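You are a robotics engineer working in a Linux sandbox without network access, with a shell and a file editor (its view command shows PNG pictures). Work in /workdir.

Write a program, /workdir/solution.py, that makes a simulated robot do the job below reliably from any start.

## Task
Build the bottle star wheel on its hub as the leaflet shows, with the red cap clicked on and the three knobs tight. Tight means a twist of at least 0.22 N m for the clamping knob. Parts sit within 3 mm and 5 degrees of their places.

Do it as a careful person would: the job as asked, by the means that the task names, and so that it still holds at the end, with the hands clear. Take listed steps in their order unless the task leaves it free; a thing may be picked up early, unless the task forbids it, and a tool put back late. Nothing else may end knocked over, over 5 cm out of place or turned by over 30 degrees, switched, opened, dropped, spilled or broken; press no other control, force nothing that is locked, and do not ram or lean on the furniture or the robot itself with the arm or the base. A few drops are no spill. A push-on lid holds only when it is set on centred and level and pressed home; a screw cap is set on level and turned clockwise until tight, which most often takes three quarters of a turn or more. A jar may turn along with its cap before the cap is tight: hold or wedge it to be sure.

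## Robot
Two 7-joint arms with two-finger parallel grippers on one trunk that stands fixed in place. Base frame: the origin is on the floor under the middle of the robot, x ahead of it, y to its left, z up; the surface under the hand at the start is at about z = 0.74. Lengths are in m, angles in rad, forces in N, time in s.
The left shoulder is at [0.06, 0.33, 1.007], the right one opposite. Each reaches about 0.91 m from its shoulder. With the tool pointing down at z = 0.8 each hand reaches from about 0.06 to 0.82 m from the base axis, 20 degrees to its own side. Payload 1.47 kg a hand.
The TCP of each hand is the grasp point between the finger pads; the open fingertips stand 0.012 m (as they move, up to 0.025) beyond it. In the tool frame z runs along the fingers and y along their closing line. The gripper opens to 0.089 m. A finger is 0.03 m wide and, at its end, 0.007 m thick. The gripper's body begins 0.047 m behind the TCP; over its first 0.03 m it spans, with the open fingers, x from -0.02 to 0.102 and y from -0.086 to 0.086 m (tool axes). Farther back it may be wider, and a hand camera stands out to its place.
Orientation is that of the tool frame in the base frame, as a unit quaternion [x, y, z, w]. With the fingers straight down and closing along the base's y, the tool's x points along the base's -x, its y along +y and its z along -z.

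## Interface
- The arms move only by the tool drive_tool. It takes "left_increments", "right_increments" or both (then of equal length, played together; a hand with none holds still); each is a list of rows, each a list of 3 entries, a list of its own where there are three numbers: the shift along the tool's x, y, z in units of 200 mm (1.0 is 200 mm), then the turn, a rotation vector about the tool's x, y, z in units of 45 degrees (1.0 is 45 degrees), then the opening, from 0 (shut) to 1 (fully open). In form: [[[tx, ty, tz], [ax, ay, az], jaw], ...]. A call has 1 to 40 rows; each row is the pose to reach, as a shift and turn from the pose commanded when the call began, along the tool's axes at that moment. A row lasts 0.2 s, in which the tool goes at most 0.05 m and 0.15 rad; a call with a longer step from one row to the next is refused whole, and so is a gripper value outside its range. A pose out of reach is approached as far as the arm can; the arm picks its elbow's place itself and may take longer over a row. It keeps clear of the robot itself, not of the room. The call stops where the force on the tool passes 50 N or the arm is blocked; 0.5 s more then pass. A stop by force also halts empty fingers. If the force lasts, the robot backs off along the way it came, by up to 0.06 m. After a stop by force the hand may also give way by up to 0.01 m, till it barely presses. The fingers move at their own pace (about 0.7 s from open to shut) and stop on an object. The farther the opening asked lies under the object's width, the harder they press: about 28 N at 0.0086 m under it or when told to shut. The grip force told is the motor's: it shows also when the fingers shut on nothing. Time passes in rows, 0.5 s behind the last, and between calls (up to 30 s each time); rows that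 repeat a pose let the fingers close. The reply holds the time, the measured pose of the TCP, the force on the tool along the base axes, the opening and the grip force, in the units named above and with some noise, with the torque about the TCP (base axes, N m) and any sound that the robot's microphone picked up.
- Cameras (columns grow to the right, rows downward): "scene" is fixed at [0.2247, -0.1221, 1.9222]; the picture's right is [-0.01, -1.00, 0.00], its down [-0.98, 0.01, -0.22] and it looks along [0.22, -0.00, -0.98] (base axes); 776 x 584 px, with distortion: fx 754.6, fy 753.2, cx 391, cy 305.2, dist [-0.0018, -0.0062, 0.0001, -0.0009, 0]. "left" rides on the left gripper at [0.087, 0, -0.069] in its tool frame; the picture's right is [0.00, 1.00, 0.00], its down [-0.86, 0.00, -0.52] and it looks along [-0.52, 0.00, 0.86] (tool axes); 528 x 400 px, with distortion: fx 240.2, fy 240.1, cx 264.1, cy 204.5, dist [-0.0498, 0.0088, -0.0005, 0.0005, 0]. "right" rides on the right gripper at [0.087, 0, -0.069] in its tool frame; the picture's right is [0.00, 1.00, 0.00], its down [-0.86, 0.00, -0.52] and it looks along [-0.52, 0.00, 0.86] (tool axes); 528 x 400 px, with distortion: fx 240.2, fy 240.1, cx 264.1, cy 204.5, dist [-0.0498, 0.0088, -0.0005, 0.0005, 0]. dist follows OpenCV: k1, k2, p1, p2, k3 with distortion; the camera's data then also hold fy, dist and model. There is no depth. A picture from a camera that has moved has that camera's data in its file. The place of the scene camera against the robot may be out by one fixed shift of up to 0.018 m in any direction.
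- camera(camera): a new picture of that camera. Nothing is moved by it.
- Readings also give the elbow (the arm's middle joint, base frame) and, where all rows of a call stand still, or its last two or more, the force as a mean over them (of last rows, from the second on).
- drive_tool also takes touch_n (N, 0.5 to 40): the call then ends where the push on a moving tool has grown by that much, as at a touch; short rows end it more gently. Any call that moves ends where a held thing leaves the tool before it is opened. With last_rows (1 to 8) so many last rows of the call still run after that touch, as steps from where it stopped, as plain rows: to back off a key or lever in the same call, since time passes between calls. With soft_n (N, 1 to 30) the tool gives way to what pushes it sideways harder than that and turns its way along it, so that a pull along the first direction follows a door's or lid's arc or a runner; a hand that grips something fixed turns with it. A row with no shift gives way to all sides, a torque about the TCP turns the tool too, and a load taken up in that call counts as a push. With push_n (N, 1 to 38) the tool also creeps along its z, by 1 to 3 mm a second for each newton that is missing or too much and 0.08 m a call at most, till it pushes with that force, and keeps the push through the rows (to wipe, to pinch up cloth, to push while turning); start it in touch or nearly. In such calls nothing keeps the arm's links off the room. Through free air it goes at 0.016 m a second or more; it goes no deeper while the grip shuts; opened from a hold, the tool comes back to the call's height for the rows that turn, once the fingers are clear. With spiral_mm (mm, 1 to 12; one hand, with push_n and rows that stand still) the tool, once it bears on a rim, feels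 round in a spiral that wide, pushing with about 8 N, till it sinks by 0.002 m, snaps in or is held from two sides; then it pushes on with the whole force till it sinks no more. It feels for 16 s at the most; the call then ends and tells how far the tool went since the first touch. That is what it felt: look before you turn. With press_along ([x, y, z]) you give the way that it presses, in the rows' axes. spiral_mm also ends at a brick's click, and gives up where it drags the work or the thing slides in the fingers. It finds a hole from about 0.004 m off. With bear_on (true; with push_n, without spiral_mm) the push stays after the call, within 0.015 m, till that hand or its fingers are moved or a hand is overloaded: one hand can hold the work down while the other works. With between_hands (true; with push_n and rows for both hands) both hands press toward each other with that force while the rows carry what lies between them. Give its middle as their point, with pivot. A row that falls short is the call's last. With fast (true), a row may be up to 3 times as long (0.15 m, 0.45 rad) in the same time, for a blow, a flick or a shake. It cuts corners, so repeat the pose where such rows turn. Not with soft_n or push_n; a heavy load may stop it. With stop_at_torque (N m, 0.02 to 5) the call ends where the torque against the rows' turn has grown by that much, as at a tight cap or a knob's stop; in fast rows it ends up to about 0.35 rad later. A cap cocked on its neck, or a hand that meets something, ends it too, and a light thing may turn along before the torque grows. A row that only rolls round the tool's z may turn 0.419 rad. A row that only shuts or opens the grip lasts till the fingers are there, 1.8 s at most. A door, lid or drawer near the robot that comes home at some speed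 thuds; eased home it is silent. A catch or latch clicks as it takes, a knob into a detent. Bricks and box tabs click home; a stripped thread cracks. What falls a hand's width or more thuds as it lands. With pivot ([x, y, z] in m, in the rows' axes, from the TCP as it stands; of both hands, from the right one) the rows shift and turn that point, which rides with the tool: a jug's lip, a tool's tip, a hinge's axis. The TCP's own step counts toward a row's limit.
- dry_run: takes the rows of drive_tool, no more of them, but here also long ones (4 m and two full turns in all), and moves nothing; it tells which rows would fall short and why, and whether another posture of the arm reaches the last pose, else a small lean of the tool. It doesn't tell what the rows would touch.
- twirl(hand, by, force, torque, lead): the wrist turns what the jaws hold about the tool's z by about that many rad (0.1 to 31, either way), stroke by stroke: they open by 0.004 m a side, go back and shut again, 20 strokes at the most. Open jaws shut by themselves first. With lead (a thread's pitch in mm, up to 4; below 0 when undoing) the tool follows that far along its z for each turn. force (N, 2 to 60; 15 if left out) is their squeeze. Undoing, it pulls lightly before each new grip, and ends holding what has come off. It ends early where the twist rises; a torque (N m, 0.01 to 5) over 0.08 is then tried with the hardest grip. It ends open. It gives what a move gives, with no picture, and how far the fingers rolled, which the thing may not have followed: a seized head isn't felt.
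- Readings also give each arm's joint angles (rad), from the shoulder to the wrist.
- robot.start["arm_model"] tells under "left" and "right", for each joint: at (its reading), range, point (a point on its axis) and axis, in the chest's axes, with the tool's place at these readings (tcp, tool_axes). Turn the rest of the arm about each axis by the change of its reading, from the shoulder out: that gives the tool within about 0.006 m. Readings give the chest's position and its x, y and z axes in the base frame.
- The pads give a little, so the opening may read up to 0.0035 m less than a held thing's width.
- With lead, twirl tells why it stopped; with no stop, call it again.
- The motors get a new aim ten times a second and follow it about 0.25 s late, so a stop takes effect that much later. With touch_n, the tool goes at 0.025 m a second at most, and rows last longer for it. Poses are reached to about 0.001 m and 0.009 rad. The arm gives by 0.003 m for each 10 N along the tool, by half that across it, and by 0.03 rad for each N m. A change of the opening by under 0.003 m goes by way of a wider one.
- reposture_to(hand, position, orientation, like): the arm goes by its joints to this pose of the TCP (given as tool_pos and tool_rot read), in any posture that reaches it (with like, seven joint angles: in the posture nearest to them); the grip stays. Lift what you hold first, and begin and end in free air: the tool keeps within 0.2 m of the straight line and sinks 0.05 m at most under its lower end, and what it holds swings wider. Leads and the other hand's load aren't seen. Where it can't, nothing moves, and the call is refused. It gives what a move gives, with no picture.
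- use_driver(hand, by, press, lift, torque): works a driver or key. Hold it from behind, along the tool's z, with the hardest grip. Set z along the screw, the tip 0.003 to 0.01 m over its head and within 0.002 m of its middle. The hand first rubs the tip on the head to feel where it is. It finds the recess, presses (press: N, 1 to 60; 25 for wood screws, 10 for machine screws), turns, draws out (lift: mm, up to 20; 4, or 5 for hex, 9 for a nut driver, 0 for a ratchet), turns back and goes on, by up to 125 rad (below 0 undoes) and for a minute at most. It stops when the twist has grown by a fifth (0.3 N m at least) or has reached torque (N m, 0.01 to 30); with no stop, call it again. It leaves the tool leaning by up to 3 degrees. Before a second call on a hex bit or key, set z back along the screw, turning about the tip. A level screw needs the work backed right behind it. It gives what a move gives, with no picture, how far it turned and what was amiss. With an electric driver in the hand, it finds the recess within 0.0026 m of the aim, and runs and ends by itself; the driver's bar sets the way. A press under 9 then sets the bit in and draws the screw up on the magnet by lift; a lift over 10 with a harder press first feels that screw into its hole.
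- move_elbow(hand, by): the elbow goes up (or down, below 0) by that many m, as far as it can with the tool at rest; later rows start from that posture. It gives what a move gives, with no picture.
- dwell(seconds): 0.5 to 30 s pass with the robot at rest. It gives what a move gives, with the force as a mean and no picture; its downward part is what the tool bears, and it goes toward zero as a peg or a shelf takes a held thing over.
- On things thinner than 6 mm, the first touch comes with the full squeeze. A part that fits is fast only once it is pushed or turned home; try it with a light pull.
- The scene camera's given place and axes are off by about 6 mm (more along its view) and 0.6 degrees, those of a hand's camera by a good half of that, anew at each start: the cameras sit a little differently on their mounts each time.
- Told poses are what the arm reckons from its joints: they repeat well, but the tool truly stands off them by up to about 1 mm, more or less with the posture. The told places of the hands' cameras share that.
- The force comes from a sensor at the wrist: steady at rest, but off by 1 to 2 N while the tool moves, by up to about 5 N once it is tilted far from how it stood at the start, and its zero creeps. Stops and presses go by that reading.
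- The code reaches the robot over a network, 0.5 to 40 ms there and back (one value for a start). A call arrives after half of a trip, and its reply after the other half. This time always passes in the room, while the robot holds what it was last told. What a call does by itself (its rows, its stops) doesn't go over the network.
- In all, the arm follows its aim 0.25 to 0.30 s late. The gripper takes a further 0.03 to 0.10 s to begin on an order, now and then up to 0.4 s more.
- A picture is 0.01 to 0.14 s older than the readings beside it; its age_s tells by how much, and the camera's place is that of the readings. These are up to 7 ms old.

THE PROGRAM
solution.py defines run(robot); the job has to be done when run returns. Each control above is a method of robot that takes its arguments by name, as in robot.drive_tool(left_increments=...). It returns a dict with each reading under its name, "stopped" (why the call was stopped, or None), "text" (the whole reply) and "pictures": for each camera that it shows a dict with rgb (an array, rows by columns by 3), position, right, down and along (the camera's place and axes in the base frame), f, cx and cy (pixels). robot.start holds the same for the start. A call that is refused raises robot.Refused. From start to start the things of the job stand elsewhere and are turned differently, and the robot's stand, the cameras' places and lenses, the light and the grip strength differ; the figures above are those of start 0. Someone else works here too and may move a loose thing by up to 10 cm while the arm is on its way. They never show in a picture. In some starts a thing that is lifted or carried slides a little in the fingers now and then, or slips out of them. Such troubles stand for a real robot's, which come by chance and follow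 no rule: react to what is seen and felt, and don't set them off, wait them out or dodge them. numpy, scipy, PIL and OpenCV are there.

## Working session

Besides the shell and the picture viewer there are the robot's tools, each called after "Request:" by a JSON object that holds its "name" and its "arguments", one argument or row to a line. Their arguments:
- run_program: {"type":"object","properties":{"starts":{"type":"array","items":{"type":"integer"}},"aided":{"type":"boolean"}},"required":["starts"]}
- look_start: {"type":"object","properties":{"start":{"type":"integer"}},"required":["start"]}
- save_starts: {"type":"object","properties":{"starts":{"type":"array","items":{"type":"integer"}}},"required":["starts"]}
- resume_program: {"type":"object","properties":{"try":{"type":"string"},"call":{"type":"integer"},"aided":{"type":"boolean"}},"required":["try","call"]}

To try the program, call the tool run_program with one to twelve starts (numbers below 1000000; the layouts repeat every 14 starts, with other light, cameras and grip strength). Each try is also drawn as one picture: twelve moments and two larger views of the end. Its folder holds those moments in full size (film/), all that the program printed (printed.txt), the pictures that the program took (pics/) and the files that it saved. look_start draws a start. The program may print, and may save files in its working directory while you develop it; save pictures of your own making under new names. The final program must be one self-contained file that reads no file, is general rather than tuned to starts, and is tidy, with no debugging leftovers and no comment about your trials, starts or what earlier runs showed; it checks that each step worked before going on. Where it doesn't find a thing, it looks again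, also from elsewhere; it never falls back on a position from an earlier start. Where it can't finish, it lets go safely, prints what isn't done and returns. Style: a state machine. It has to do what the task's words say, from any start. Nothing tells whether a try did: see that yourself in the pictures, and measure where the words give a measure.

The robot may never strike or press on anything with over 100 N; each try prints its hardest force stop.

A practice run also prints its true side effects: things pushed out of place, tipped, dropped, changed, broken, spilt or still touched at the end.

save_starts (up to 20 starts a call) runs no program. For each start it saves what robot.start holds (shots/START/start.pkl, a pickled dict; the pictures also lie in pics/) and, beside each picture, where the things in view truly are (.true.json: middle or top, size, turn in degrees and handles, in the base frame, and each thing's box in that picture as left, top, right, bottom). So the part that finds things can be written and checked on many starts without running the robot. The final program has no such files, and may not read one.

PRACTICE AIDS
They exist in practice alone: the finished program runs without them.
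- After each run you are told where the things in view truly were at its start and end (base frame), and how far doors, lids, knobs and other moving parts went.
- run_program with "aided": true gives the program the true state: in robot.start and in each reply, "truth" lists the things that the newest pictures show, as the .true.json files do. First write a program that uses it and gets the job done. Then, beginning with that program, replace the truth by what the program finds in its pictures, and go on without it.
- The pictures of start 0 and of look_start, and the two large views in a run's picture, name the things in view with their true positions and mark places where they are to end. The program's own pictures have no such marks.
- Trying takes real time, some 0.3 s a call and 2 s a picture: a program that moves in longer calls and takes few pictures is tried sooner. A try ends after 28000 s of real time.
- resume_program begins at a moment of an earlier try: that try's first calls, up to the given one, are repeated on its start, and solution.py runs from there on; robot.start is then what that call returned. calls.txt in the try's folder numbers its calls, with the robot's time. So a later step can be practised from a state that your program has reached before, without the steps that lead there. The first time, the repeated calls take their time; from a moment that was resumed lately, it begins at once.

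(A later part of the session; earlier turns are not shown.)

```bash
cd /workdir; cat dev/src/00_head.py dev/src/10_shapes.py
```

```text
"""Builds the bottle star wheel on its hub, in the order of the leaflet.

Every part is a stack of prisms.  The hand cameras fit these models to the edges in
their pictures; a planner picks grips that are clear of everything seen; a state
machine fetches each part, stands it upright if need be, fits it and checks it.
"""
from functools import cached_property, lru_cache
from itertools import islice, product

import cv2
import numpy as np
from scipy import ndimage
from scipy.spatial.transform import Rotation

MM = 0.001
DEG = np.pi / 180
UP = np.array([0.0, 0.0, 1.0])
HANDS = ("left", "right")


class Trouble(Exception):
    """A step did not go as planned; the state machine looks again and retries."""


# ---------------------------------------------------------------- poses (4 x 4)

def frame(position=(0, 0, 0), axes=None):
    pose = np.eye(4)
    pose[:3, 3] = position
    if axes is not None:
        pose[:3, :3] = axes
    return pose


def turned(vector):
    return cv2.Rodrigues(np.asarray(vector, float))[0]


def turn_of(axes):
    return Rotation.from_matrix(axes).as_rotvec()


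def about(axis, angle):
    return frame(axes=turned(np.eye(3)["xyz".index(axis)] * angle))


def inverse(pose):
    return frame(-pose[:3, :3].T @ pose[:3, 3], pose[:3, :3].T)


def apply(pose, points):
    return np.asarray(points) @ pose[:3, :3].T + pose[:3, 3]


def shifted(pose, shift):
    return frame(pose[:3, 3] + shift, pose[:3, :3])


def nudged(pose, twist):
    """The pose shifted by twist[:3] and turned about its own origin by twist[3:]."""
    return frame(pose[:3, 3] + twist[:3], turned(twist[3:]) @ pose[:3, :3])


def twist_to(pose, goal):
    return np.r_[goal[:3, 3] - pose[:3, 3], turn_of(goal[:3, :3] @ pose[:3, :3].T)]


def unit(vectors):
    vectors = np.asarray(vectors, float)
    return vectors / np.maximum(np.linalg.norm(vectors, axis=-1, keepdims=True), 1e-12)


def heading(pose):
    return np.arctan2(pose[1, 0], pose[0, 0])


def lean(pose):
    return np.arccos(np.clip(pose[2, 2], -1, 1))


def wrapped(angle, period=2 * np.pi):
    return (angle + period / 2) % period - period / 2


def upright(position, yaw=0.0):
    return frame(position) @ about("z", yaw)


def tool_down(position, yaw=0.0, tilt=0.0):
    """A tool pose; at yaw 0 the camera is on the robot's side, and a tilt raises it."""
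    return upright(position, yaw) @ about("y", np.pi + tilt)


# ---------------------------------------------------------------- shapes

def circle(radius, centre=(0, 0), sides=32):
    angles = np.arange(sides) * 2 * np.pi / sides
    return np.c_[np.cos(angles), np.sin(angles)] * radius + centre


def oblong(x0, x1, y0, y1):
    return np.array([(x0, y0), (x1, y0), (x1, y1), (x0, y1)], float)


def spun(points, angle):
    return np.asarray(points, float) @ about("z", angle)[:2, :2].T


class Prism:
    """An outline with holes, drawn counter-clockwise in mm and raised from z0 to z1."""

    def __init__(self, z0, z1, outline, holes=()):
        self.z0, self.z1 = z0 * MM, z1 * MM
        self.loops = [np.asarray(outline) * MM] + [np.asarray(h)[::-1] * MM for h in holes]
        low, high = self.loops[0].min(0), self.loops[0].max(0)
        self.centre = (low + high) / 2
        self.radius = np.linalg.norm(self.loops[0] - self.centre, axis=1).max()
        self.cell = max(0.2 * MM, (high - low).max() / 600)
        self.corner = low - 3 * MM
        size = np.ceil((high + 3 * MM - self.corner) / self.cell).astype(int)
        inside = np.zeros(size[::-1], np.uint8)
        cv2.fillPoly(inside, [np.round((l - self.corner) / self.cell * 16).astype(np.int32)
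                              for l in self.loops], 1, shift=4)
        self.field = self.cell * (ndimage.distance_transform_edt(1 - inside)
                                  - ndimage.distance_transform_edt(inside) + inside)

    def flat_distance(self, xy):
        """Signed distance from the outline, below zero inside the material."""
        cells = (xy - self.corner) / self.cell
        held = np.clip(cells, 0, np.array(self.field.shape[::-1]) - 1)
        index = np.rint(held).astype(int)
        return (self.field[index[..., 1], index[..., 0]]
                + np.linalg.norm(cells - held, axis=-1) * self.cell)

    def distance(self, points):
        flat = self.flat_distance(points[..., :2])
        high = np.maximum(self.z0 - points[..., 2], points[..., 2] - self.z1)
        return (np.hypot(np.maximum(flat, 0), np.maximum(high, 0))
                + np.minimum(np.maximum(flat, high), 0))

    def hides(self, points, eye):
        """Which of the points this prism hides from the eye."""
        ray = eye - points
        with np.errstate(divide="ignore", invalid="ignore"):
            ends = (np.array([self.z0 + 0.2 * MM, self.z1 - 0.2 * MM]) - points[:, 2:]) / ray[:, 2:]
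            length = np.maximum(np.linalg.norm(ray[:, :2], axis=1), 1e-9)
            nearest = ((self.centre - points[:, :2]) * ray[:, :2]).sum(1) / length ** 2
            miss = np.linalg.norm(points[:, :2] + nearest[:, None] * ray[:, :2] - self.centre, axis=1)
            half = np.sqrt(self.radius ** 2 - miss ** 2) / length
            enter = np.maximum(np.maximum(ends.min(1), nearest - half), 0)
            leave = np.minimum(np.minimum(ends.max(1), nearest + half), 1)
        hidden = enter < leave
        if hidden.any():
            along = np.linspace(enter[hidden], leave[hidden], 12, axis=1)[..., None]
            path = points[hidden, None, :2] + along * ray[hidden, None, :2]
            hidden[hidden] = self.flat_distance(path).min(1) < -0.3 * MM - self.cell / 2
        return hidden

    def walls(self, spacing):
        """Points along the outlines, with the direction and the outward normal there."""
        points, tangents = [], []
        for loop in self.loops:
            sides = np.roll(loop, -1, 0) - loop
            run = np.r_[0, np.cumsum(np.linalg.norm(sides, axis=1))]
            count = max(8, int(run[-1] / spacing))
            at = (np.arange(count) + 0.5) * run[-1] / count
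            side = np.searchsorted(run, at) - 1
            tangents.append(unit(sides)[side])
            points.append(loop[side] + tangents[-1] * (at - run[side])[:, None])
        tangents = np.vstack(tangents)
        return np.vstack(points), tangents, np.c_[tangents[:, 1], -tangents[:, 0]]

    def edges(self, spacing):
        """Rows of: point, direction, the normals of the two faces, and whether it is a crease."""
        points, tangents, normals = self.walls(spacing)
        one = np.ones(len(points))
        rows = [np.c_[points, z * one, tangents, 0 * one, 0 * points, facing * one, normals, 0 * one, one]
                for z, facing in ((self.z0, -1), (self.z1, 1))]
        count = int((self.z1 - self.z0) / spacing)
        heights = self.z0 + (np.arange(count) + 0.5) * (self.z1 - self.z0) / max(count, 1)
        for loop in self.loops:
            after = unit(np.roll(loop, -1, 0) - loop)[:, ::-1] * [1, -1]
            before = np.roll(after, 1, 0)
            crease = (after * before).sum(1) < 0.75
            one = np.ones(len(loop))
            rows += [np.c_[loop, z * one, 0 * loop, one, before, 0 * one, after, 0 * one, crease]
                     for z in heights]
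        return np.vstack(rows)

    def skin(self, spacing):
        rim = self.walls(spacing)[0]
        heights = np.linspace(self.z0, self.z1, int((self.z1 - self.z0) / spacing) + 2)
        low, high = self.loops[0].min(0), self.loops[0].max(0)
        grid = np.mgrid[low[0]:high[0]:spacing, low[1]:high[1]:spacing].reshape(2, -1).T
        face = grid[self.flat_distance(grid) < 0]
        return np.vstack([np.c_[rim, np.full(len(rim), z)] for z in heights]
                         + [np.c_[face, np.full(len(face), z)] for z in (self.z0, self.z1)])


class Shape:
    """A rigid thing made of prisms; fold is its symmetry about z, 0 for a round thing."""

    def __init__(self, name, prisms, spacing, fold, colour=None):
        self.name, self.prisms, self.fold, self.colour = name, prisms, fold, colour
        edges = []
        for prism in prisms:
            rows = prism.edges(spacing * MM)
            beside = rows[:, :3] + 0.4 * MM * (rows[:, 6:9] + rows[:, 9:12])
            flush = rows[:, :3] + 0.5 * MM * (rows[:, 6:9] - rows[:, 9:12])
            buried = np.zeros(len(rows), bool)
            for other in (p for p in prisms if p is not prism):
                step = other.distance(rows[:, :3] + 0.5 * MM * (rows[:, 6:9] + 2 * rows[:, 9:12]))
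                buried |= (other.distance(flush) < 0) & (other.distance(beside) > 0) & (step < 1.2 * MM)
                buried |= other.distance(rows[:, :3] + 0.5 * MM * (rows[:, 9:12] - rows[:, 6:9])) < 0
            edges.append(rows[~buried])
        self.edges = np.vstack(edges)
        self.dense = np.vstack([p.skin(0.7 * MM) for p in prisms])
        self.skin = np.vstack([p.skin(2.5 * spacing * MM) for p in prisms])
        self.height = max(p.z1 for p in prisms)
        self.middle = np.array([0, 0, self.height / 2])
        self.radius = np.linalg.norm(self.dense[:, :2], axis=1).max()
        self.reach = np.linalg.norm(self.dense - self.middle, axis=1).max()

    def distance(self, points):
        return np.min([p.distance(points) for p in self.prisms], axis=0)

    def hides(self, points, eye):
        hidden = np.zeros(len(points), bool)
        for prism in self.prisms:
            hidden[~hidden] = prism.hides(points[~hidden], eye)
        return hidden

    def resting(self, axes, spot, floor):
        """The pose with these axes that has its middle over the spot and touches the floor."""
        position = np.r_[spot[:2], 0] - axes @ self.middle
        position[2] = floor - (self.skin @ axes[2]).min() + self.prisms[0].z0
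        return frame(position, axes)


def plate_outline():
    angles = np.linspace(0.39, 1.205, 10)
    pocket = np.c_[117.76 - 45.23 * np.cos(angles), 45.23 * np.sin(angles)]
    half = np.vstack([[(58.9, 8.27), (65.7, 8.27), (65.7, 4.12), (72, 4.12), (72, 14.2)], pocket])
    sector = np.vstack([(half * [1, -1])[::-1], half, spun([(109.9, 0)], 30 * DEG)])
    return np.vstack([spun(sector, (30 + 60 * k) * DEG) for k in range(6)])


def knob_outline():
    angles = np.arange(48) * 2 * np.pi / 48
    return circle(1, sides=48) * (15.1 + 1.3 * np.cos(6 * angles))[:, None]


STUDS = circle(42, sides=3)
STUD_HOLES = [circle(3.9, centre, 16) for centre in circle(42, sides=6)]
PAD_HALF = np.array([(9.8, 12.7), (2.3, 12.7), (2.3, 3.6), (-4.6, 3.6), (-4.6, 7.9), (-10.5, 7.9)])

PEGS = [(0, y) for y in (251, 201, 151, 98, 45, -8, -68, -131, -194)]
POCKETS = [(x, y) for x in (-30, 30) for y in (-55, 0, 55)]

HUB = Shape("hub", [Prism(0, 9, oblong(-74.2, 74.2, -74.2, 74.2)), Prism(23, 34.5, circle(67.5, sides=64)),
                    Prism(34.5, 109.2, circle(11.8)), Prism(109.2, 118.5, circle(7.4))]
            + [Prism(34.5, 110, circle(3.7, centre, 16)) for centre in STUDS]
            + [Prism(9, 13, circle(5, centre, 12)) for centre in oblong(-62, 62, -62, 62)], 2.5, 1)
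RAIL = Shape("rail", [Prism(0, 7.5, oblong(-24.7, 24.7, -269.5, 269.5))]
             + [Prism(7.5, 17, circle(2.4, centre, 12)) for centre in PEGS], 3, 1, "wood")
TRAY = Shape("tray", [Prism(0, 4, oblong(-55, 55, -80, 80))]
             + [Prism(4, 18, oblong(-19, 19, -16.3, 16.3) + centre, [oblong(-15, 15, -12.3, 12.3) + centre])
                for centre in POCKETS], 3, 2, "wood")
RISER = Shape("riser", [Prism(0, 17, circle(54.6, sides=48))], 3, 0, "wood")
PLATE = Shape("star plate", [Prism(0.8, 12, plate_outline(), [circle(12.2)] + STUD_HOLES)], 2.5, 6, "orange")
SPACER = Shape("spacer", [Prism(0.5, 29.5, circle(9.8), [circle(4.3, sides=16)])], 1.2, 0)
PAD = Shape("pad", [Prism(2, 54, np.vstack([PAD_HALF, (PAD_HALF * [1, -1])[::-1]])),
                    Prism(54, 70, oblong(2.3, 9.8, -12.7, 12.7))], 1.5, 1, "green")
DISC = Shape("clamp disc", [Prism(0.3, 5.3, circle(67.6, sides=64), [circle(12.5)] + STUD_HOLES),
                            Prism(5.3, 19, circle(19.4), [circle(12.5)])], 2.5, 6, "blue")
CAP = Shape("red cap", [Prism(0.4, 11, circle(14.6), [circle(7.7)]), Prism(11, 15.6, circle(14.6))], 1.5, 0, "red")
WASHER = Shape("washer", [Prism(0, 2.6, circle(10.6), [circle(4.8, sides=16)])], 1.2, 0, "brass")
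KNOB = Shape("knob", [Prism(0.3, 27.1, circle(7.7, sides=24), [circle(4.3, sides=16)]),
                      Prism(27.1, 40, knob_outline())], 1.2, 6)


class Thing:
    """A shape at a pose; a loose thing is a part that is not on the hub yet."""

    def __init__(self, shape, pose, loose=False, merit=1.0):
        if shape in (PLATE, SPACER, WASHER) and pose[2, 2] < -0.2:
            pose = pose @ frame(2 * shape.middle) @ about("x", np.pi)
        self.shape, self.pose, self.loose, self.merit = shape, pose, loose, merit
        self.moves = 0

    @property
    def middle(self):
        return apply(self.pose, self.shape.middle)

    @property
    def skin(self):
        return apply(self.pose, self.shape.skin)
```

```bash
cd /workdir; cat dev/src/20_vision.py
```

```text
# ---------------------------------------------------------------- pictures

CAMERA = frame((0.0868, 0, -0.0691), np.array([(0, 1, 0), (-0.8559, 0, -0.5171), (-0.5171, 0, 0.8559)]).T)
CHROMA = 2.0      # weight of a step in colour against a step in brightness
HUES = {"green": (-0.91, -0.42), "orange": (0.76, -0.65), "blue": (-0.55, 0.84),
        "red": (0.95, -0.31), "brass": (0.45, -0.89), "wood": (0.60, -0.80)}
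PAINTS = ("unseen", "red", "orange", "brass", "wood", "green", "blue", "slate", "bright", "dark", "grey")


def fingertip(opening):
    """How far the fingertips stand beyond the TCP."""
    return np.sqrt(0.055 ** 2 - (opening / 2 - 0.009) ** 2) - 0.030


def gripper_boxes(opening):
    """The hand as boxes along the tool's axes: rows of middle and half size, fingers first."""
    tip, inner = fingertip(opening), opening / 2
    boxes = []
    for side in (1, -1):
        for width, y0, y1, z0, z1 in ((0.0155, 0, 0.007, -0.011, 0), (0.016, 0, 0.014, -0.046, -0.011),
                                      (0.014, 0.002, 0.024, -0.058, -0.044), (0.009, 0, 0.038, -0.070, -0.054),
                                      (0.009, 0, 0.048, -0.095, -0.064)):
            boxes.append((0, side * (inner + (y0 + y1) / 2), tip + (z0 + z1) / 2, width, (y1 - y0) / 2, (z1 - z0) / 2))
    boxes += [(0, 0, -0.061, 0.026, 0.052, 0.015), (0, 0, -0.13, 0.038, 0.054, 0.055),
              (0, 0, -0.24, 0.05, 0.05, 0.06), (-0.045, 0, -0.098, 0.012, 0.02, 0.02),
              (0.088, 0, -0.08, 0.018, 0.014, 0.016), (0.055, 0, -0.105, 0.02, 0.006, 0.018)]
    return np.array(boxes)


class View:
    """One picture of a hand camera, with the pose that the tool had."""

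    def __init__(self, picture, hand, opening, mounts):
        self.hand, self.opening, self.mounts = hand, opening, mounts
        axes = np.array([picture["right"], picture["down"], picture["along"]]).T
        self.tool = frame(picture["position"], Rotation.from_matrix(axes).as_matrix()) @ inverse(CAMERA)
        self.focal = np.array([picture["f"], picture.get("fy", picture["f"])])
        self.centre = np.array([picture["cx"], picture["cy"]])
        self.lens = np.asarray(picture.get("dist", np.zeros(5)), float)
        self.rgb = np.ascontiguousarray(picture["rgb"])
        self.size = np.array(self.rgb.shape[1::-1])
        tones = cv2.cvtColor(self.rgb, cv2.COLOR_RGB2YCrCb).astype(np.float32)
        tones[..., 1:] = (tones[..., 1:] - 128) * CHROMA
        self.tones = cv2.GaussianBlur(tones, (0, 0), 0.7)
        self.clear = self._clear_of_hand()

    @property
    def camera(self):
        return self.tool @ self.mounts[self.hand]

    def _pixels(self, local):
        depth = np.maximum(local[..., 2], 1e-3)
        x, y = np.clip(local[..., 0] / depth, -2, 2), np.clip(local[..., 1] / depth, -2, 2)
        k1, k2, p1, p2, k3 = self.lens
        r2 = x * x + y * y
        gain = 1 + r2 * (k1 + r2 * (k2 + r2 * k3))
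        bent = np.stack([x * gain + 2 * p1 * x * y + p2 * (r2 + 2 * x * x),
                         y * gain + p1 * (r2 + 2 * y * y) + 2 * p2 * x * y], -1)
        return bent * self.focal + self.centre

    def project(self, points):
        return self._pixels(apply(inverse(self.camera), points))

    def rays(self, pixels):
        matrix = np.array([(self.focal[0], 0, self.centre[0]), (0, self.focal[1], self.centre[1]), (0, 0, 1)])
        flat = cv2.undistortPoints(np.asarray(pixels, float).reshape(-1, 1, 2), matrix, self.lens)[:, 0]
        return np.c_[flat, np.ones(len(flat))] @ self.camera[:3, :3].T

    def at_height(self, pixels, height):
        rays, eye = self.rays(pixels), self.camera[:3, 3]
        return eye + rays * (height - eye[2]) / np.minimum(rays[:, 2:], -1e-3)

    def _clear_of_hand(self):
        clear = np.ones(self.size[::-1], np.uint8)
        signs = np.array([(x, y, z) for x in (-1, 1) for y in (-1, 1) for z in (-1, 1)])
        for box in gripper_boxes(self.opening)[:11]:
            corners = apply(inverse(self.mounts[self.hand]), box[:3] + signs * (box[3:] + 1 * MM))
            hull = cv2.convexHull(self._pixels(corners).astype(np.int32))
            cv2.fillConvexPoly(clear, hull, 0)
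        clear[[0, -1]] = 0
        clear[:, [0, -1]] = 0
        return cv2.erode(clear, np.ones((5, 5), np.uint8))

    def sample(self, image, pixels, how=cv2.INTER_LINEAR):
        flat = pixels.reshape(-1, 2).astype(np.float32)
        rows = np.zeros((-(-len(flat) // 1024) * 1024 or 1024, 2), np.float32)
        rows[:len(flat)] = flat
        values = cv2.remap(image, rows.reshape(-1, 1024, 2), None, how, borderMode=cv2.BORDER_REPLICATE)
        return values.reshape(-1, *image.shape[2:])[:len(flat)].reshape(*pixels.shape[:-1], *image.shape[2:])

    def sees(self, pixels):
        return self.sample(self.clear, pixels, cv2.INTER_NEAREST) > 0

    @cached_property
    def paints(self):
        """Each pixel's number in PAINTS, with the grey of the table as the white balance."""
        rgb = cv2.GaussianBlur(self.rgb.astype(np.float32), (0, 0), 0.8)
        some = rgb[self.clear > 0][::7]
        top = some.max(1)
        grey = some[(top - some.min(1) < 0.25 * top) & (top > 30) & (top < 150)]
        balance = np.median(grey, 0) if len(grey) > 100 else np.float32(85)
        hue, depth, value = cv2.split(cv2.cvtColor(rgb / balance, cv2.COLOR_RGB2HSV))
        vivid = (depth > 0.25) & (depth * value > 0.15)
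        tests = [self.clear == 0, vivid & ((hue < 13) | (hue > 330)),
                 vivid & (hue < np.minimum(22 + 20 * depth, 36)) & (depth > 0.45),
                 vivid & (hue > 43) & (hue < 75) & (depth > 0.5), vivid & (hue < 75), vivid & (hue < 180),
                 vivid & (depth > 0.42), (hue > 190) & (hue < 250) & (depth > 0.14) & (depth * value > 0.09),
                 value > 1.45, value < 0.58]
        return np.select(tests, range(len(tests)), len(tests)).astype(np.uint8)

    def painted(self, *names):
        return np.isin(self.paints, [PAINTS.index(name) for name in names])

    @cached_property
    def steps(self):
        """How clear a step runs through each pixel, in each of eight directions."""
        level = np.sqrt((cv2.blur(self.tones[..., 0], (7, 7)) + 10) / 100)
        right, down = (cv2.Sobel(self.tones, -1, *order, scale=0.125) for order in ((1, 0), (0, 1)))
        across = [np.linalg.norm(np.cos(a) * right + np.sin(a) * down, axis=2) / level
                  for a in np.arange(8) * np.pi / 8]
        inner = cv2.erode(self.clear, np.ones((3, 3), np.uint8))
        return np.array([np.clip((across[k] - 0.7 * across[k - 4] - 1.5) / 6, 0, 1) * inner
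                         for k in range(8)], np.float16)

    @cached_property
    def guides(self):
        """The steps, widened and set against the clutter round them, for a coarse search."""
        wide = [cv2.GaussianBlur(cv2.dilate(step.astype(np.float32), np.ones((3, 3))), (0, 0), 1)
                for step in self.steps]
        return np.array([step - 0.7 * cv2.blur(step, (17, 17)) for step in wide], np.float16)


# ---------------------------------------------------------------- fitting a model to edges

def hidden_by(things, points, eye):
    """Which points are hidden from the eye by any of the things."""
    hidden = np.zeros(len(points), bool)
    if not len(points):
        return hidden
    target = points.mean(0)
    spread = np.linalg.norm(points - target, axis=1).max()
    for thing in things:
        offset, ray = thing.middle - target, eye - target
        share = np.clip(offset @ ray / (ray @ ray), 0, 1)
        if np.linalg.norm(offset - share * ray) < thing.shape.reach + spread:
            back = inverse(thing.pose)
            hidden |= thing.shape.hides(apply(back, points), apply(back, eye))
    return hidden


class Outline:
    """The edges of a shape that show in a view, and the steps in the picture near each."""

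    def __init__(self, shape, pose, view, others=(), reach=0):
        self.view = view
        eye = apply(inverse(pose), view.camera[:3, 3])
        rows = shape.edges
        sight = unit(eye - rows[:, :3])
        first, second = (rows[:, 6:9] * sight).sum(1), (rows[:, 9:12] * sight).sum(1)
        rim = first * second < 0
        showing = rim | ((rows[:, 12] > 0) & (np.minimum(first, second) > 0.12))
        rows, rim, sight = rows[showing], rim[showing], sight[showing]
        outward = unit(rows[:, 6:9] + rows[:, 9:12])
        showing = ~shape.hides(rows[:, :3] + 0.1 * MM * outward, eye)
        points = apply(pose, rows[:, :3])
        pixels = view.project(points)
        along = view.project(apply(pose, rows[:, :3] + MM * rows[:, 3:6])) - pixels
        across = view.project(apply(pose, rows[:, :3] + MM * outward)) - pixels
        scale = view.focal[0] * MM / np.linalg.norm(eye)
        showing &= view.sees(pixels) & (np.linalg.norm(along, axis=1) > 0.25 * scale)
        showing[showing] = ~hidden_by(others, points[showing], view.camera[:3, 3])
        along = unit(along[showing])
        normals = np.c_[along[:, 1], -along[:, 0]]
        self.normals = normals * np.where((normals * across[showing]).sum(1) < 0, -1, 1)[:, None]
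        self.points, self.pixels = rows[showing, :3], pixels[showing]
        if reach:
            side = unit(np.cross(rows[showing, 3:6], sight[showing]))
            side *= np.sign((side * outward[showing]).sum(1))[:, None]
            beyond = self.points + side * 2.0 * MM / scale - 0.3 * sight[showing] * np.linalg.norm(eye)
            self.border = rim[showing] & ~shape.hides(beyond, eye)
            self._find_steps(along, shape.colour, reach)

    def _find_steps(self, along, colour, reach):
        """The three best steps across each edge: their offsets in pixels and their strengths."""
        offsets = np.arange(-reach - 1.5, reach + 1.6, 0.5)
        line = self.pixels[:, None] + offsets[:, None] * self.normals[:, None]
        tones = sum(self.view.sample(self.view.tones, line + k * along[:, None]) for k in (-1, 0, 1)) / 3
        change = (tones[:, 2:] - tones[:, :-2])
        level = np.sqrt((tones[..., 0].mean(1, keepdims=True) + 10) / 100)
        strength = np.linalg.norm(change, axis=2) / level
        if colour:
            fading = -(change[..., 1:] @ np.array(HUES[colour])) / level
            leaving = strength * np.clip(fading / 2.5, 0, 1)
            strength = np.where(self.border[:, None], leaving, strength)
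        strength *= self.view.sees(line[:, 1:-1])
        left, middle, right = strength[:, :-2], strength[:, 1:-1], strength[:, 2:]
        peaks = np.where((middle > left) & (middle >= right), middle, 0)
        best = np.argsort(-peaks, axis=1)[:, :3]
        left, middle, right, self.strengths = (np.take_along_axis(a, best, 1) for a in (left, middle, right, peaks))
        self.offsets = offsets[2:-2][best] + 0.25 * (left - right) / np.minimum(left - 2 * middle + right, -1e-6)

    def match(self, pose, width):
        """Residual in pixels and weight of each edge point at this pose."""
        moved = ((self.view.project(apply(pose, self.points)) - self.pixels) * self.normals).sum(1)
        residuals = self.offsets - moved[:, None]
        quality = np.clip((self.strengths - 2.0) / 8.0, 0, 1) * (1 + 0.3 * np.clip(self.strengths / 40, 0, 1)) / 1.3
        weights = quality / (1 + (residuals / width) ** 2) ** 2
        best = weights.argmax(1)[:, None]
        return np.take_along_axis(residuals, best, 1)[:, 0], np.take_along_axis(weights, best, 1)[:, 0]

    def slopes(self, pose):
        """Pixels across each edge per metre that its point moves."""
        camera = self.view.camera
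        local = apply(inverse(camera) @ pose, self.points)
        depth = local[:, 2:]
        flat = np.c_[self.normals, -(self.normals * local[:, :2] / depth).sum(1)]
        return flat * self.view.focal[0] / depth @ camera[:3, :3].T

    def equations(self, pose, width):
        """Normal equations for the twist of the shape, with the arm's own doubt worked in."""
        residuals, weights = self.match(pose, width)
        slopes = self.slopes(pose)
        jacobian = np.c_[slopes, np.cross(self.points @ pose[:3, :3].T, slopes)]
        weights = weights / (1 + weights.sum() / 150) / 0.4 ** 2
        matrix = jacobian.T @ (jacobian * weights[:, None])
        soften = np.linalg.inv(np.eye(6) + matrix * np.array([0.15 * MM] * 3 + [0.001] * 3) ** 2)
        return soften @ matrix, soften @ jacobian.T @ (residuals * weights)


def doubt(shift, tilt, spin=None, height=None):
    """How firmly a fit is tied to its first pose, from spreads in mm and degrees."""
    spreads = [shift * MM, shift * MM, (height or shift) * MM, tilt * DEG, tilt * DEG, (spin or tilt) * DEG]
    return np.diag(1 / np.array(spreads) ** 2)


def fit(shape, pose, views, others=(), prior=None, reaches=(6, 3, 2)):
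    """Refines a pose on the edges in the views; gives the pose and the share of edges found."""
    start = pose
    prior = doubt(15, 20) if prior is None else prior
    for reach in reaches:
        outlines = [Outline(shape, pose, view, others, reach) for view in views]
        outlines = [o for o in outlines if len(o.points) > 5]
        for width in (reach, reach * 0.6, reach * 0.4, reach * 0.4):
            matrix, vector = prior.copy(), prior @ twist_to(pose, start)
            for outline in outlines:
                part = outline.equations(pose, width)
                matrix, vector = matrix + part[0], vector + part[1]
            pose = nudged(pose, np.linalg.solve(matrix, vector))
    return pose, agreement(outlines, pose)


def agreement(outlines, pose):
    weights = [o.match(pose, 1.5)[1] for o in outlines]
    return sum(w.sum() for w in weights) / (sum(len(w) for w in weights) + 10)


def calibrate(shape, pose, views, others=()):
    """Finds how the cameras really sit on the hands from views of one thing at rest."""
    mounts = views[0].mounts
    hands = sorted({view.hand for view in views})
    size = 6 + 6 * len(hands)
    for reach in (9, 6, 3, 2, 2):
        outlines = [Outline(shape, pose, view, others, reach) for view in views]
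        for width in (reach, reach * 0.6, reach * 0.4):
            matrix, vector = np.zeros((size, size)), np.zeros(size)
            matrix[:6, :6] = doubt(20, 20)
            for outline in outlines:
                view, k = outline.view, 6 + 6 * hands.index(outline.view.hand)
                axes, arm = view.tool[:3, :3], pose[:3, 3] - view.camera[:3, 3]
                link = np.zeros((6, size))
                link[:, :6] = np.eye(6)
                link[:3, k:k + 3] = link[3:, k + 3:k + 6] = -axes
                link[:3, k + 3:k + 6] = np.cross(arm, axes.T).T
                part = outline.equations(pose, width)
                matrix, vector = matrix + link.T @ part[0] @ link, vector + link.T @ part[1]
            for k, hand in zip(range(6, size, 6), hands):
                matrix[k:k + 6, k:k + 6] += doubt(3, 0.4)
                vector[k:k + 6] += doubt(3, 0.4) @ twist_to(mounts[hand], CAMERA)
            step = np.linalg.solve(matrix, vector)
            pose = nudged(pose, step[:6])
            for k, hand in zip(range(6, size, 6), hands):
                mounts[hand] = nudged(mounts[hand], step[k:k + 6])
    return pose, agreement(outlines, pose)
```

```bash
cd /workdir; cat dev/src/25_finder.py
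```

```text
# ---------------------------------------------------------------- the table as a map

TABLE_Z = 0.74
AREA = np.array([(0.12, -0.95), (0.92, 0.80)])
OWN_PAINTS = {HUB: ("bright", "slate"), RAIL: ("wood", "brass"), TRAY: ("wood", "brass"), RISER: ("wood", "brass"),
              PLATE: ("orange",), DISC: ("blue", "slate"), PAD: ("green",), CAP: ("red",),
              WASHER: ("brass", "bright", "wood"), SPACER: ("bright", "dark", "grey", "wood", "orange"),
              KNOB: ("dark", "grey", "bright")}
FIXTURES = (HUB, RAIL, TRAY, RISER) = (HUB, RAIL, TRAY, RISER)


def cells(points, size):
    """The row and column in a map of the area for each point."""
    last = np.rint((AREA[1] - AREA[0]) / size).astype(int) - 1
    index = np.clip(np.rint((points[..., :2] - AREA[0]) / size).astype(int), 0, last)
    return index[..., 0], index[..., 1]


def centres(size):
    rows, columns = np.rint((AREA[1] - AREA[0]) / size).astype(int)
    return AREA[0] + size * np.stack(np.mgrid[:rows, :columns], -1)


def round_brush(radius):
    return cv2.getStructuringElement(cv2.MORPH_ELLIPSE, (2 * radius + 1, 2 * radius + 1))


def relief(things):
    """The height of the things over the table, in cells of a millimetre."""
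    heights = np.zeros(np.rint((AREA[1] - AREA[0]) / MM).astype(int), np.float32)
    for thing in things:
        points = apply(thing.pose, thing.shape.dense)
        np.maximum.at(heights, cells(points, MM), (points[:, 2] - TABLE_Z).astype(np.float32))
    return heights


def silhouette(thing, view, first=0):
    mask = np.zeros(view.size[::-1], np.uint8)
    if (thing.middle - view.camera[:3, 3]) @ view.camera[:3, 2] > 0.02:
        for prism in thing.shape.prisms[first:]:
            loop = prism.loops[0]
            ends = [view.project(apply(thing.pose, np.c_[loop, np.full(len(loop), z)])).astype(np.int32)
                    for z in (prism.z0, prism.z1)]
            for polygon in ends + list(np.stack([*ends, *np.roll(ends[::-1], 1, 1)], 1)):
                cv2.fillPoly(mask, [polygon], 1)
    return mask


# ---------------------------------------------------------------- finding things

def attitudes(shape, standing):
    """The ways in which a shape may stand, or else lie, lean or stand on its head."""
    def turns(fold):
        return np.arange(0, 360 / fold, 15) if fold else [0]

    lying = {PAD: [(tilt, roll) for tilt in (65, 90, 115) for roll in (0, 90, 180, 270)],
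             KNOB: [(70, 0), (90, 0), (150, 0)], CAP: [(25, 0), (90, 0)], SPACER: [(90, 0)], WASHER: []}[shape]
    if standing:
        ways = [(yaw, 0, 0) for yaw in turns(shape.fold)]
    else:
        ways = [(yaw, tilt, roll) for tilt, roll in lying for yaw in turns(2 if shape is SPACER else 1)]
        ways += [(yaw, 180, 0) for yaw in turns(shape.fold) if shape not in (SPACER, WASHER)]
    return [(upright(0, yaw * DEG) @ about("y", tilt * DEG) @ about("z", roll * DEG))[:3, :3] for yaw, tilt, roll in ways]


def merit(shape, pose, views, others):
    """How well the views bear out a pose: the share of edges found, less any wrong colour."""
    outlines = [Outline(shape, pose, view, others, 2) for view in views]
    right = total = 0
    points = apply(pose, shape.skin[::max(1, len(shape.skin) // 150)])
    points += 0.1 * (points.mean(0) - points)
    for view in views:
        pixels = view.project(points)
        seen = view.sees(pixels) & ~hidden_by(others, points, view.camera[:3, 3])
        paints = view.sample(view.paints, pixels[seen], cv2.INTER_NEAREST)
        right += np.isin(paints, [PAINTS.index(name) for name in OWN_PAINTS[shape]]).sum()
        total += seen.sum()
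    return agreement([o for o in outlines if len(o.points)], pose) * min(1, 0.25 + right / max(total, 1))


def best_views(views, point, others, count):
    """The views that show the point largest and unhidden."""
    def rank(view):
        pixel = view.project(point[None])
        ring = pixel + 12 * circle(1, sides=4)
        shown = view.sees(np.vstack([pixel, ring])).mean() - 0.5 * hidden_by(others, point[None], view.camera[:3, 3])[0]
        return shown / np.linalg.norm(view.camera[:3, 3] - point)

    ranks = np.array([rank(view) for view in views])
    return [views[k] for k in np.argsort(-ranks)[:count] if ranks[k] > 0]


def search(shape, spot, floors, views, ways, span):
    """Tries each attitude at all places round the spot; gives the poses, the best first."""
    steps = np.arange(-span, span + 1, 2) * MM
    shifts = np.stack(np.meshgrid(steps, steps, np.array(floors) - floors[0]), -1).reshape(-1, 3)
    own = [view.painted(*OWN_PAINTS[shape]) * 1.0 - view.painted("grey") for view in views]
    found = []
    for axes in ways:
        pose = shape.resting(axes, spot, floors[0])
        middle = apply(pose, shape.middle)
        inside = apply(pose, shape.skin[::max(1, len(shape.skin) // 40)])
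        scores, weight = np.zeros(len(shifts)), 10
        for view, paint in zip(views, own):
            outline = Outline(shape, pose, view)
            stride = max(1, len(outline.pixels) // 80)
            moved = view.project(middle + shifts) - view.project(middle)

            def near(pixels):
                index = np.clip(np.rint(pixels + moved[:, None]).astype(int), 0, view.size - 1)
                return index[..., 1], index[..., 0]

            if len(outline.pixels):
                way = np.rint(np.arctan2(*outline.normals[::stride].T[::-1]) * 8 / np.pi).astype(int) % 8
                score = view.guides[(way, *near(outline.pixels[::stride]))].mean(1, dtype=np.float32)
                if shape.colour:
                    score += 0.4 * paint[near(view.project(inside))].mean(1)
                scores += len(outline.pixels) * score
                weight += len(outline.pixels)
        found.append((scores.max() / weight, shifted(pose, shifts[scores.argmax()])))
    return [pose for _, pose in sorted(found, key=lambda entry: -entry[0])]


def levelled(shape, pose):
    """The nearest pose in which the shape stands square, either way up."""
    swing = np.cross(pose[:3, 2], np.sign(pose[2, 2]) * UP)
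    axes = turned(unit(swing) * np.arcsin(min(1, np.linalg.norm(swing)))) @ pose[:3, :3]
    return frame(apply(pose, shape.middle) - axes @ shape.middle, axes)


def refine(shape, pose, views, others, reaches=(4, 2)):
    """Fits a pose, square to the table unless a lean fits clearly better; gives it and its merit."""
    prior = doubt(5, 0.02, 10, 1 if shape is HUB else 0.1) if shape in FIXTURES else doubt(5, 10)
    pose = fit(shape, pose, views, others, prior, reaches)[0]
    found = [(pose, merit(shape, pose, views, others))]
    if shape not in FIXTURES and abs(pose[2, 2]) > np.cos(min(12 * DEG, 2.5 * MM / shape.reach)):
        pose = fit(shape, levelled(shape, pose), views, others, doubt(3, 0.05, 5), (2,))[0]
        found.append((pose, merit(shape, pose, views, others) + 0.02))
    return max(found, key=lambda entry: entry[1])


def possible(shape, pose, others):
    """Whether a thing can be there: not inside the table or another thing."""
    skin = apply(pose, shape.skin)
    if skin[:, 2].min() < TABLE_Z - 7 * MM:
        return False
    inner = apply(pose, shape.middle) + 0.8 * (skin - apply(pose, shape.middle))
    for other in others:
        if np.linalg.norm(other.middle - apply(pose, shape.middle)) < other.shape.reach + shape.reach:
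            if np.mean(other.shape.distance(apply(inverse(other.pose), inner)) < 0) > 0.2:
                return False
    return True


class Finder:
    """Looks for things in a set of views, leaving aside what the known things explain."""

    CELL = 3 * MM

    def __init__(self, views, known):
        self.views, self.known = views, []
        self.grid = centres(self.CELL)
        self.layers, self.unsure = {}, []
        self.covered = [np.zeros(view.size[::-1], bool) for view in views]
        self.plain = [np.zeros(view.size[::-1], bool) for view in views]
        for thing in known:
            self.explain(thing)

    def explain(self, thing):
        self.known.append(thing)
        for view, covered, plain in zip(self.views, self.covered, self.plain):
            mask = cv2.dilate(silhouette(thing, view), round_brush(3)) > 0
            own = view.painted(*OWN_PAINTS[thing.shape]) | (thing.shape.radius < 0.03)
            if thing.shape is HUB:
                own = view.painted("slate") | (cv2.dilate(silhouette(thing, view, 1), round_brush(2)) > 0)
            covered |= mask & own
            plain |= mask & (cv2.dilate(own.astype(np.uint8), round_brush(3)) > 0)

    def from_above(self, images, level):
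        """The mean of what the views show at each cell, at this height over the table."""
        if level not in self.layers:
            points = np.dstack([self.grid, np.full(self.grid.shape[:2], TABLE_Z + level * MM)])
            maps = [view.project(points).astype(np.float32) for view in self.views]
            seen = sum(cv2.remap(view.clear, m, None, cv2.INTER_NEAREST) for view, m in zip(self.views, maps))
            self.layers[level] = [cv2.convertMaps(m, None, cv2.CV_16SC2, nninterpolation=True)[0] for m in maps], seen
        maps, seen = self.layers[level]
        total = sum(cv2.remap((image * view.clear).astype(np.float32), m, None, cv2.INTER_NEAREST)
                    for image, view, m in zip(images, self.views, maps))
        return total / (seen + 0.5)

    def coloured(self, shape):
        return [view.painted(*OWN_PAINTS[shape]) & ~covered for view, covered in zip(self.views, self.covered)]

    def large(self, shape):
        """The best match for a large thing, as its pose and its merit."""
        level = {PLATE: 28, RISER: 17}.get(shape, 8)
        paint = self.from_above(self.coloured(shape), level)
        bare = self.from_above([view.painted("grey") for view in self.views], level)
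        reach = int(shape.radius / self.CELL) + 8
        offsets = self.CELL * np.stack(np.mgrid[-reach:reach + 1, -reach:reach + 1], -1)
        fold = {HUB: 4, RAIL: 2}.get(shape, shape.fold)
        yaws = np.arange(0, 2 * np.pi / fold, min(10 * DEG, 0.008 / shape.radius)) if fold else [0]
        scores = []
        for yaw in yaws:
            gap = shape.prisms[0].flat_distance(spun(offsets, -yaw))
            inside, band = ((mask / mask.sum()).astype(np.float32) for mask in (gap < 0, (gap > 0) & (gap < 0.018)))
            scores.append(cv2.filter2D(paint - bare, -1, inside) - cv2.filter2D(paint - 0.5 * bare, -1, band))
        scores, found = np.array(scores), [(None, 0)]
        for _ in range(3):
            way, *cell = np.unravel_index(scores.argmax(), scores.shape)
            spot = self.grid[tuple(cell)]
            views = best_views(self.views, np.r_[spot, TABLE_Z + level * MM], [], 9 if shape is RAIL else 4)
            turns = np.arange(fold) * 2 * np.pi / fold if shape.fold == 1 else [0]
            found += [refine(shape, upright((*spot, TABLE_Z + floor), yaws[way] + turn), views, self.known, (12, 8, 4, 2))
                      for floor in ((0, 18 * MM) if shape is PLATE else (0,)) for turn in turns]
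            found = [entry for entry in found if entry[1] == 0 or possible(shape, entry[0], self.known)]
            if max(entry[1] for entry in found) > 0.45:
                break
            scores[:, np.linalg.norm(self.grid - spot, axis=2) < shape.radius] = -9
        return max(found, key=lambda entry: entry[1])

    def unexplained(self):
        """Where the views show small edges or colours that no known thing accounts for."""
        images = []
        for view, covered, plain in zip(self.views, self.covered, self.plain):
            strange = ~view.painted("grey", "unseen") & ~plain
            wide = cv2.morphologyEx(strange.astype(np.uint8), cv2.MORPH_CLOSE, round_brush(3))
            wide = cv2.dilate(cv2.morphologyEx(wide, cv2.MORPH_OPEN, round_brush(24)), round_brush(5))
            marks = (view.steps.max(0) > 0.5) & ~plain | view.painted("bright", "brass") & ~covered
            images.append(cv2.dilate((marks & (wide == 0)).astype(np.uint8), round_brush(2)))
        return images

    def evidence(self, shapes):
        """Where the views agree that one of these small things is on the table."""
        images = self.coloured(shapes[0]) if shapes[0] in (PAD, CAP) else self.unexplained()
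        bars = [cv2.line(np.zeros((33, 33), np.uint8), end, (32 - end[0], 32 - end[1]), 1)
                for end in np.rint(16 + circle(16, sides=24)[:12]).astype(int).tolist()]
        layers = [cv2.GaussianBlur(self.from_above(images, level), (0, 0), 2.2) for level in (10, 22, 36)]
        return np.max([layer - 0.8 * np.max([cv2.morphologyEx(layer, cv2.MORPH_OPEN, bar) for bar in bars], 0)
                       for layer in layers], 0)

    def ground(self, hub):
        """Masks of the cells: the open table top, and the leaflet that stands behind the hub."""
        bare = self.from_above([view.painted("grey") | plain for view, plain in zip(self.views, self.plain)], 0)
        other = self.from_above([~view.painted("grey") & ~plain for view, plain in zip(self.views, self.plain)], 0)
        edges = self.from_above([cv2.dilate(np.uint8((view.steps.max(0) > 0.3) & ~plain), round_brush(3))
                                 for view, plain in zip(self.views, self.plain)], 0)
        patches = ndimage.label(cv2.morphologyEx(np.uint8(bare > other + 1.5 * edges), cv2.MORPH_OPEN, round_brush(4)))[0]
        patches = patches == np.bincount(patches[patches > 0]).argmax()
        top = np.zeros(bare.shape, np.uint8)
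        cv2.fillConvexPoly(top, cv2.convexHull(cv2.findNonZero(np.uint8(patches))), 1)
        behind = (self.grid[..., 0] > hub[0] + 0.12) & (np.abs(self.grid[..., 1] - hub[1]) < 0.45)
        wall = cv2.morphologyEx(np.uint8((other > 3 * bare) & behind), cv2.MORPH_CLOSE, round_brush(2))
        wall = cv2.morphologyEx(wall, cv2.MORPH_OPEN, np.ones((13, 13)))
        return top > cv2.dilate(wall, np.ones((15, 15))), wall > 0

    def small(self, shapes, spot):
        """The best match near the spot among these shapes: the shape, its pose and its merit."""
        near = [thing for thing in self.known if thing.shape.radius > 0.03
                and np.linalg.norm(thing.middle[:2] - spot) < thing.shape.reach + 0.02]
        heights = relief(near)[cells(spot + np.vstack([circle(r * MM, sides=8) for r in (4, 8, 13)]), MM)]
        floors = TABLE_Z + np.unique(np.round(np.percentile(heights, [0, 40, 85]) / (4 * MM))) * 4 * MM
        on_peg = any(np.linalg.norm(peg - spot) < 0.012 for peg in self.pegs())
        views = best_views(self.views, np.r_[spot, floors[-1] + 0.02], self.known, 5)
        found = [(None, None, 0)]
        for standing in (True, False) if views else ():
            for shape in shapes:
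                resting = [TABLE_Z + 18 * MM] if shape is WASHER and on_peg else floors
                poses = search(shape, spot, resting, views, attitudes(shape, standing), 18 if shape is PAD else 12)
                for pose in poses[:{PAD: 4 if standing else 12, KNOB: 2 if standing else 5}.get(shape, 2)]:
                    pose, score = refine(shape, pose, views, self.known)
                    if apply(pose, shape.skin)[:, 2].min() < resting[-1] + 6 * MM and possible(shape, pose, self.known):
                        found.append((shape, pose, score))
            if shapes[0].colour and max(entry[2] for entry in found) > 0.66:
                break
        return max(found, key=lambda entry: entry[2])

    def pegs(self):
        return [apply(thing.pose, np.r_[peg, 0] * MM)[:2] for thing in self.known if thing.shape is RAIL for peg in PEGS]

    def gather(self, missing, where):
        """Finds as many of the missing small shapes as it can, on the cells of this mask."""
        missing, things = list(missing), []

        def take(shapes, spot, least):
            shape, pose, score = self.small(shapes, spot)
            if score > least:
                things.append(Thing(shape, pose, True, score))
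                missing.remove(shape)
                self.explain(things[-1])
            return score > least

        for kinds in ((PAD,), (CAP,), (WASHER,), (SPACER, KNOB, WASHER)):
            if kinds == (WASHER,):
                for peg in sorted(self.pegs(), key=lambda peg: np.linalg.norm(peg - np.mean(self.pegs(), 0))):
                    if WASHER in missing and where[cells(peg, self.CELL)]:
                        take(kinds, peg, 0.4)
                continue
            allowed, evidence, misses = where.copy(), None, 0
            while misses < 10 and any(shape in missing for shape in kinds):
                evidence = self.evidence(kinds) if evidence is None else evidence
                if (evidence * allowed).max() < 0.1:
                    break
                spot = self.grid.reshape(-1, 2)[(evidence * allowed).argmax()]
                allowed[np.linalg.norm(self.grid - spot, axis=2) < 0.016] = False
                if take([shape for shape in kinds if shape in missing], spot, 0.33):
                    evidence = None
                else:
                    misses += 1
                    self.unsure.append(spot)
        return things
```

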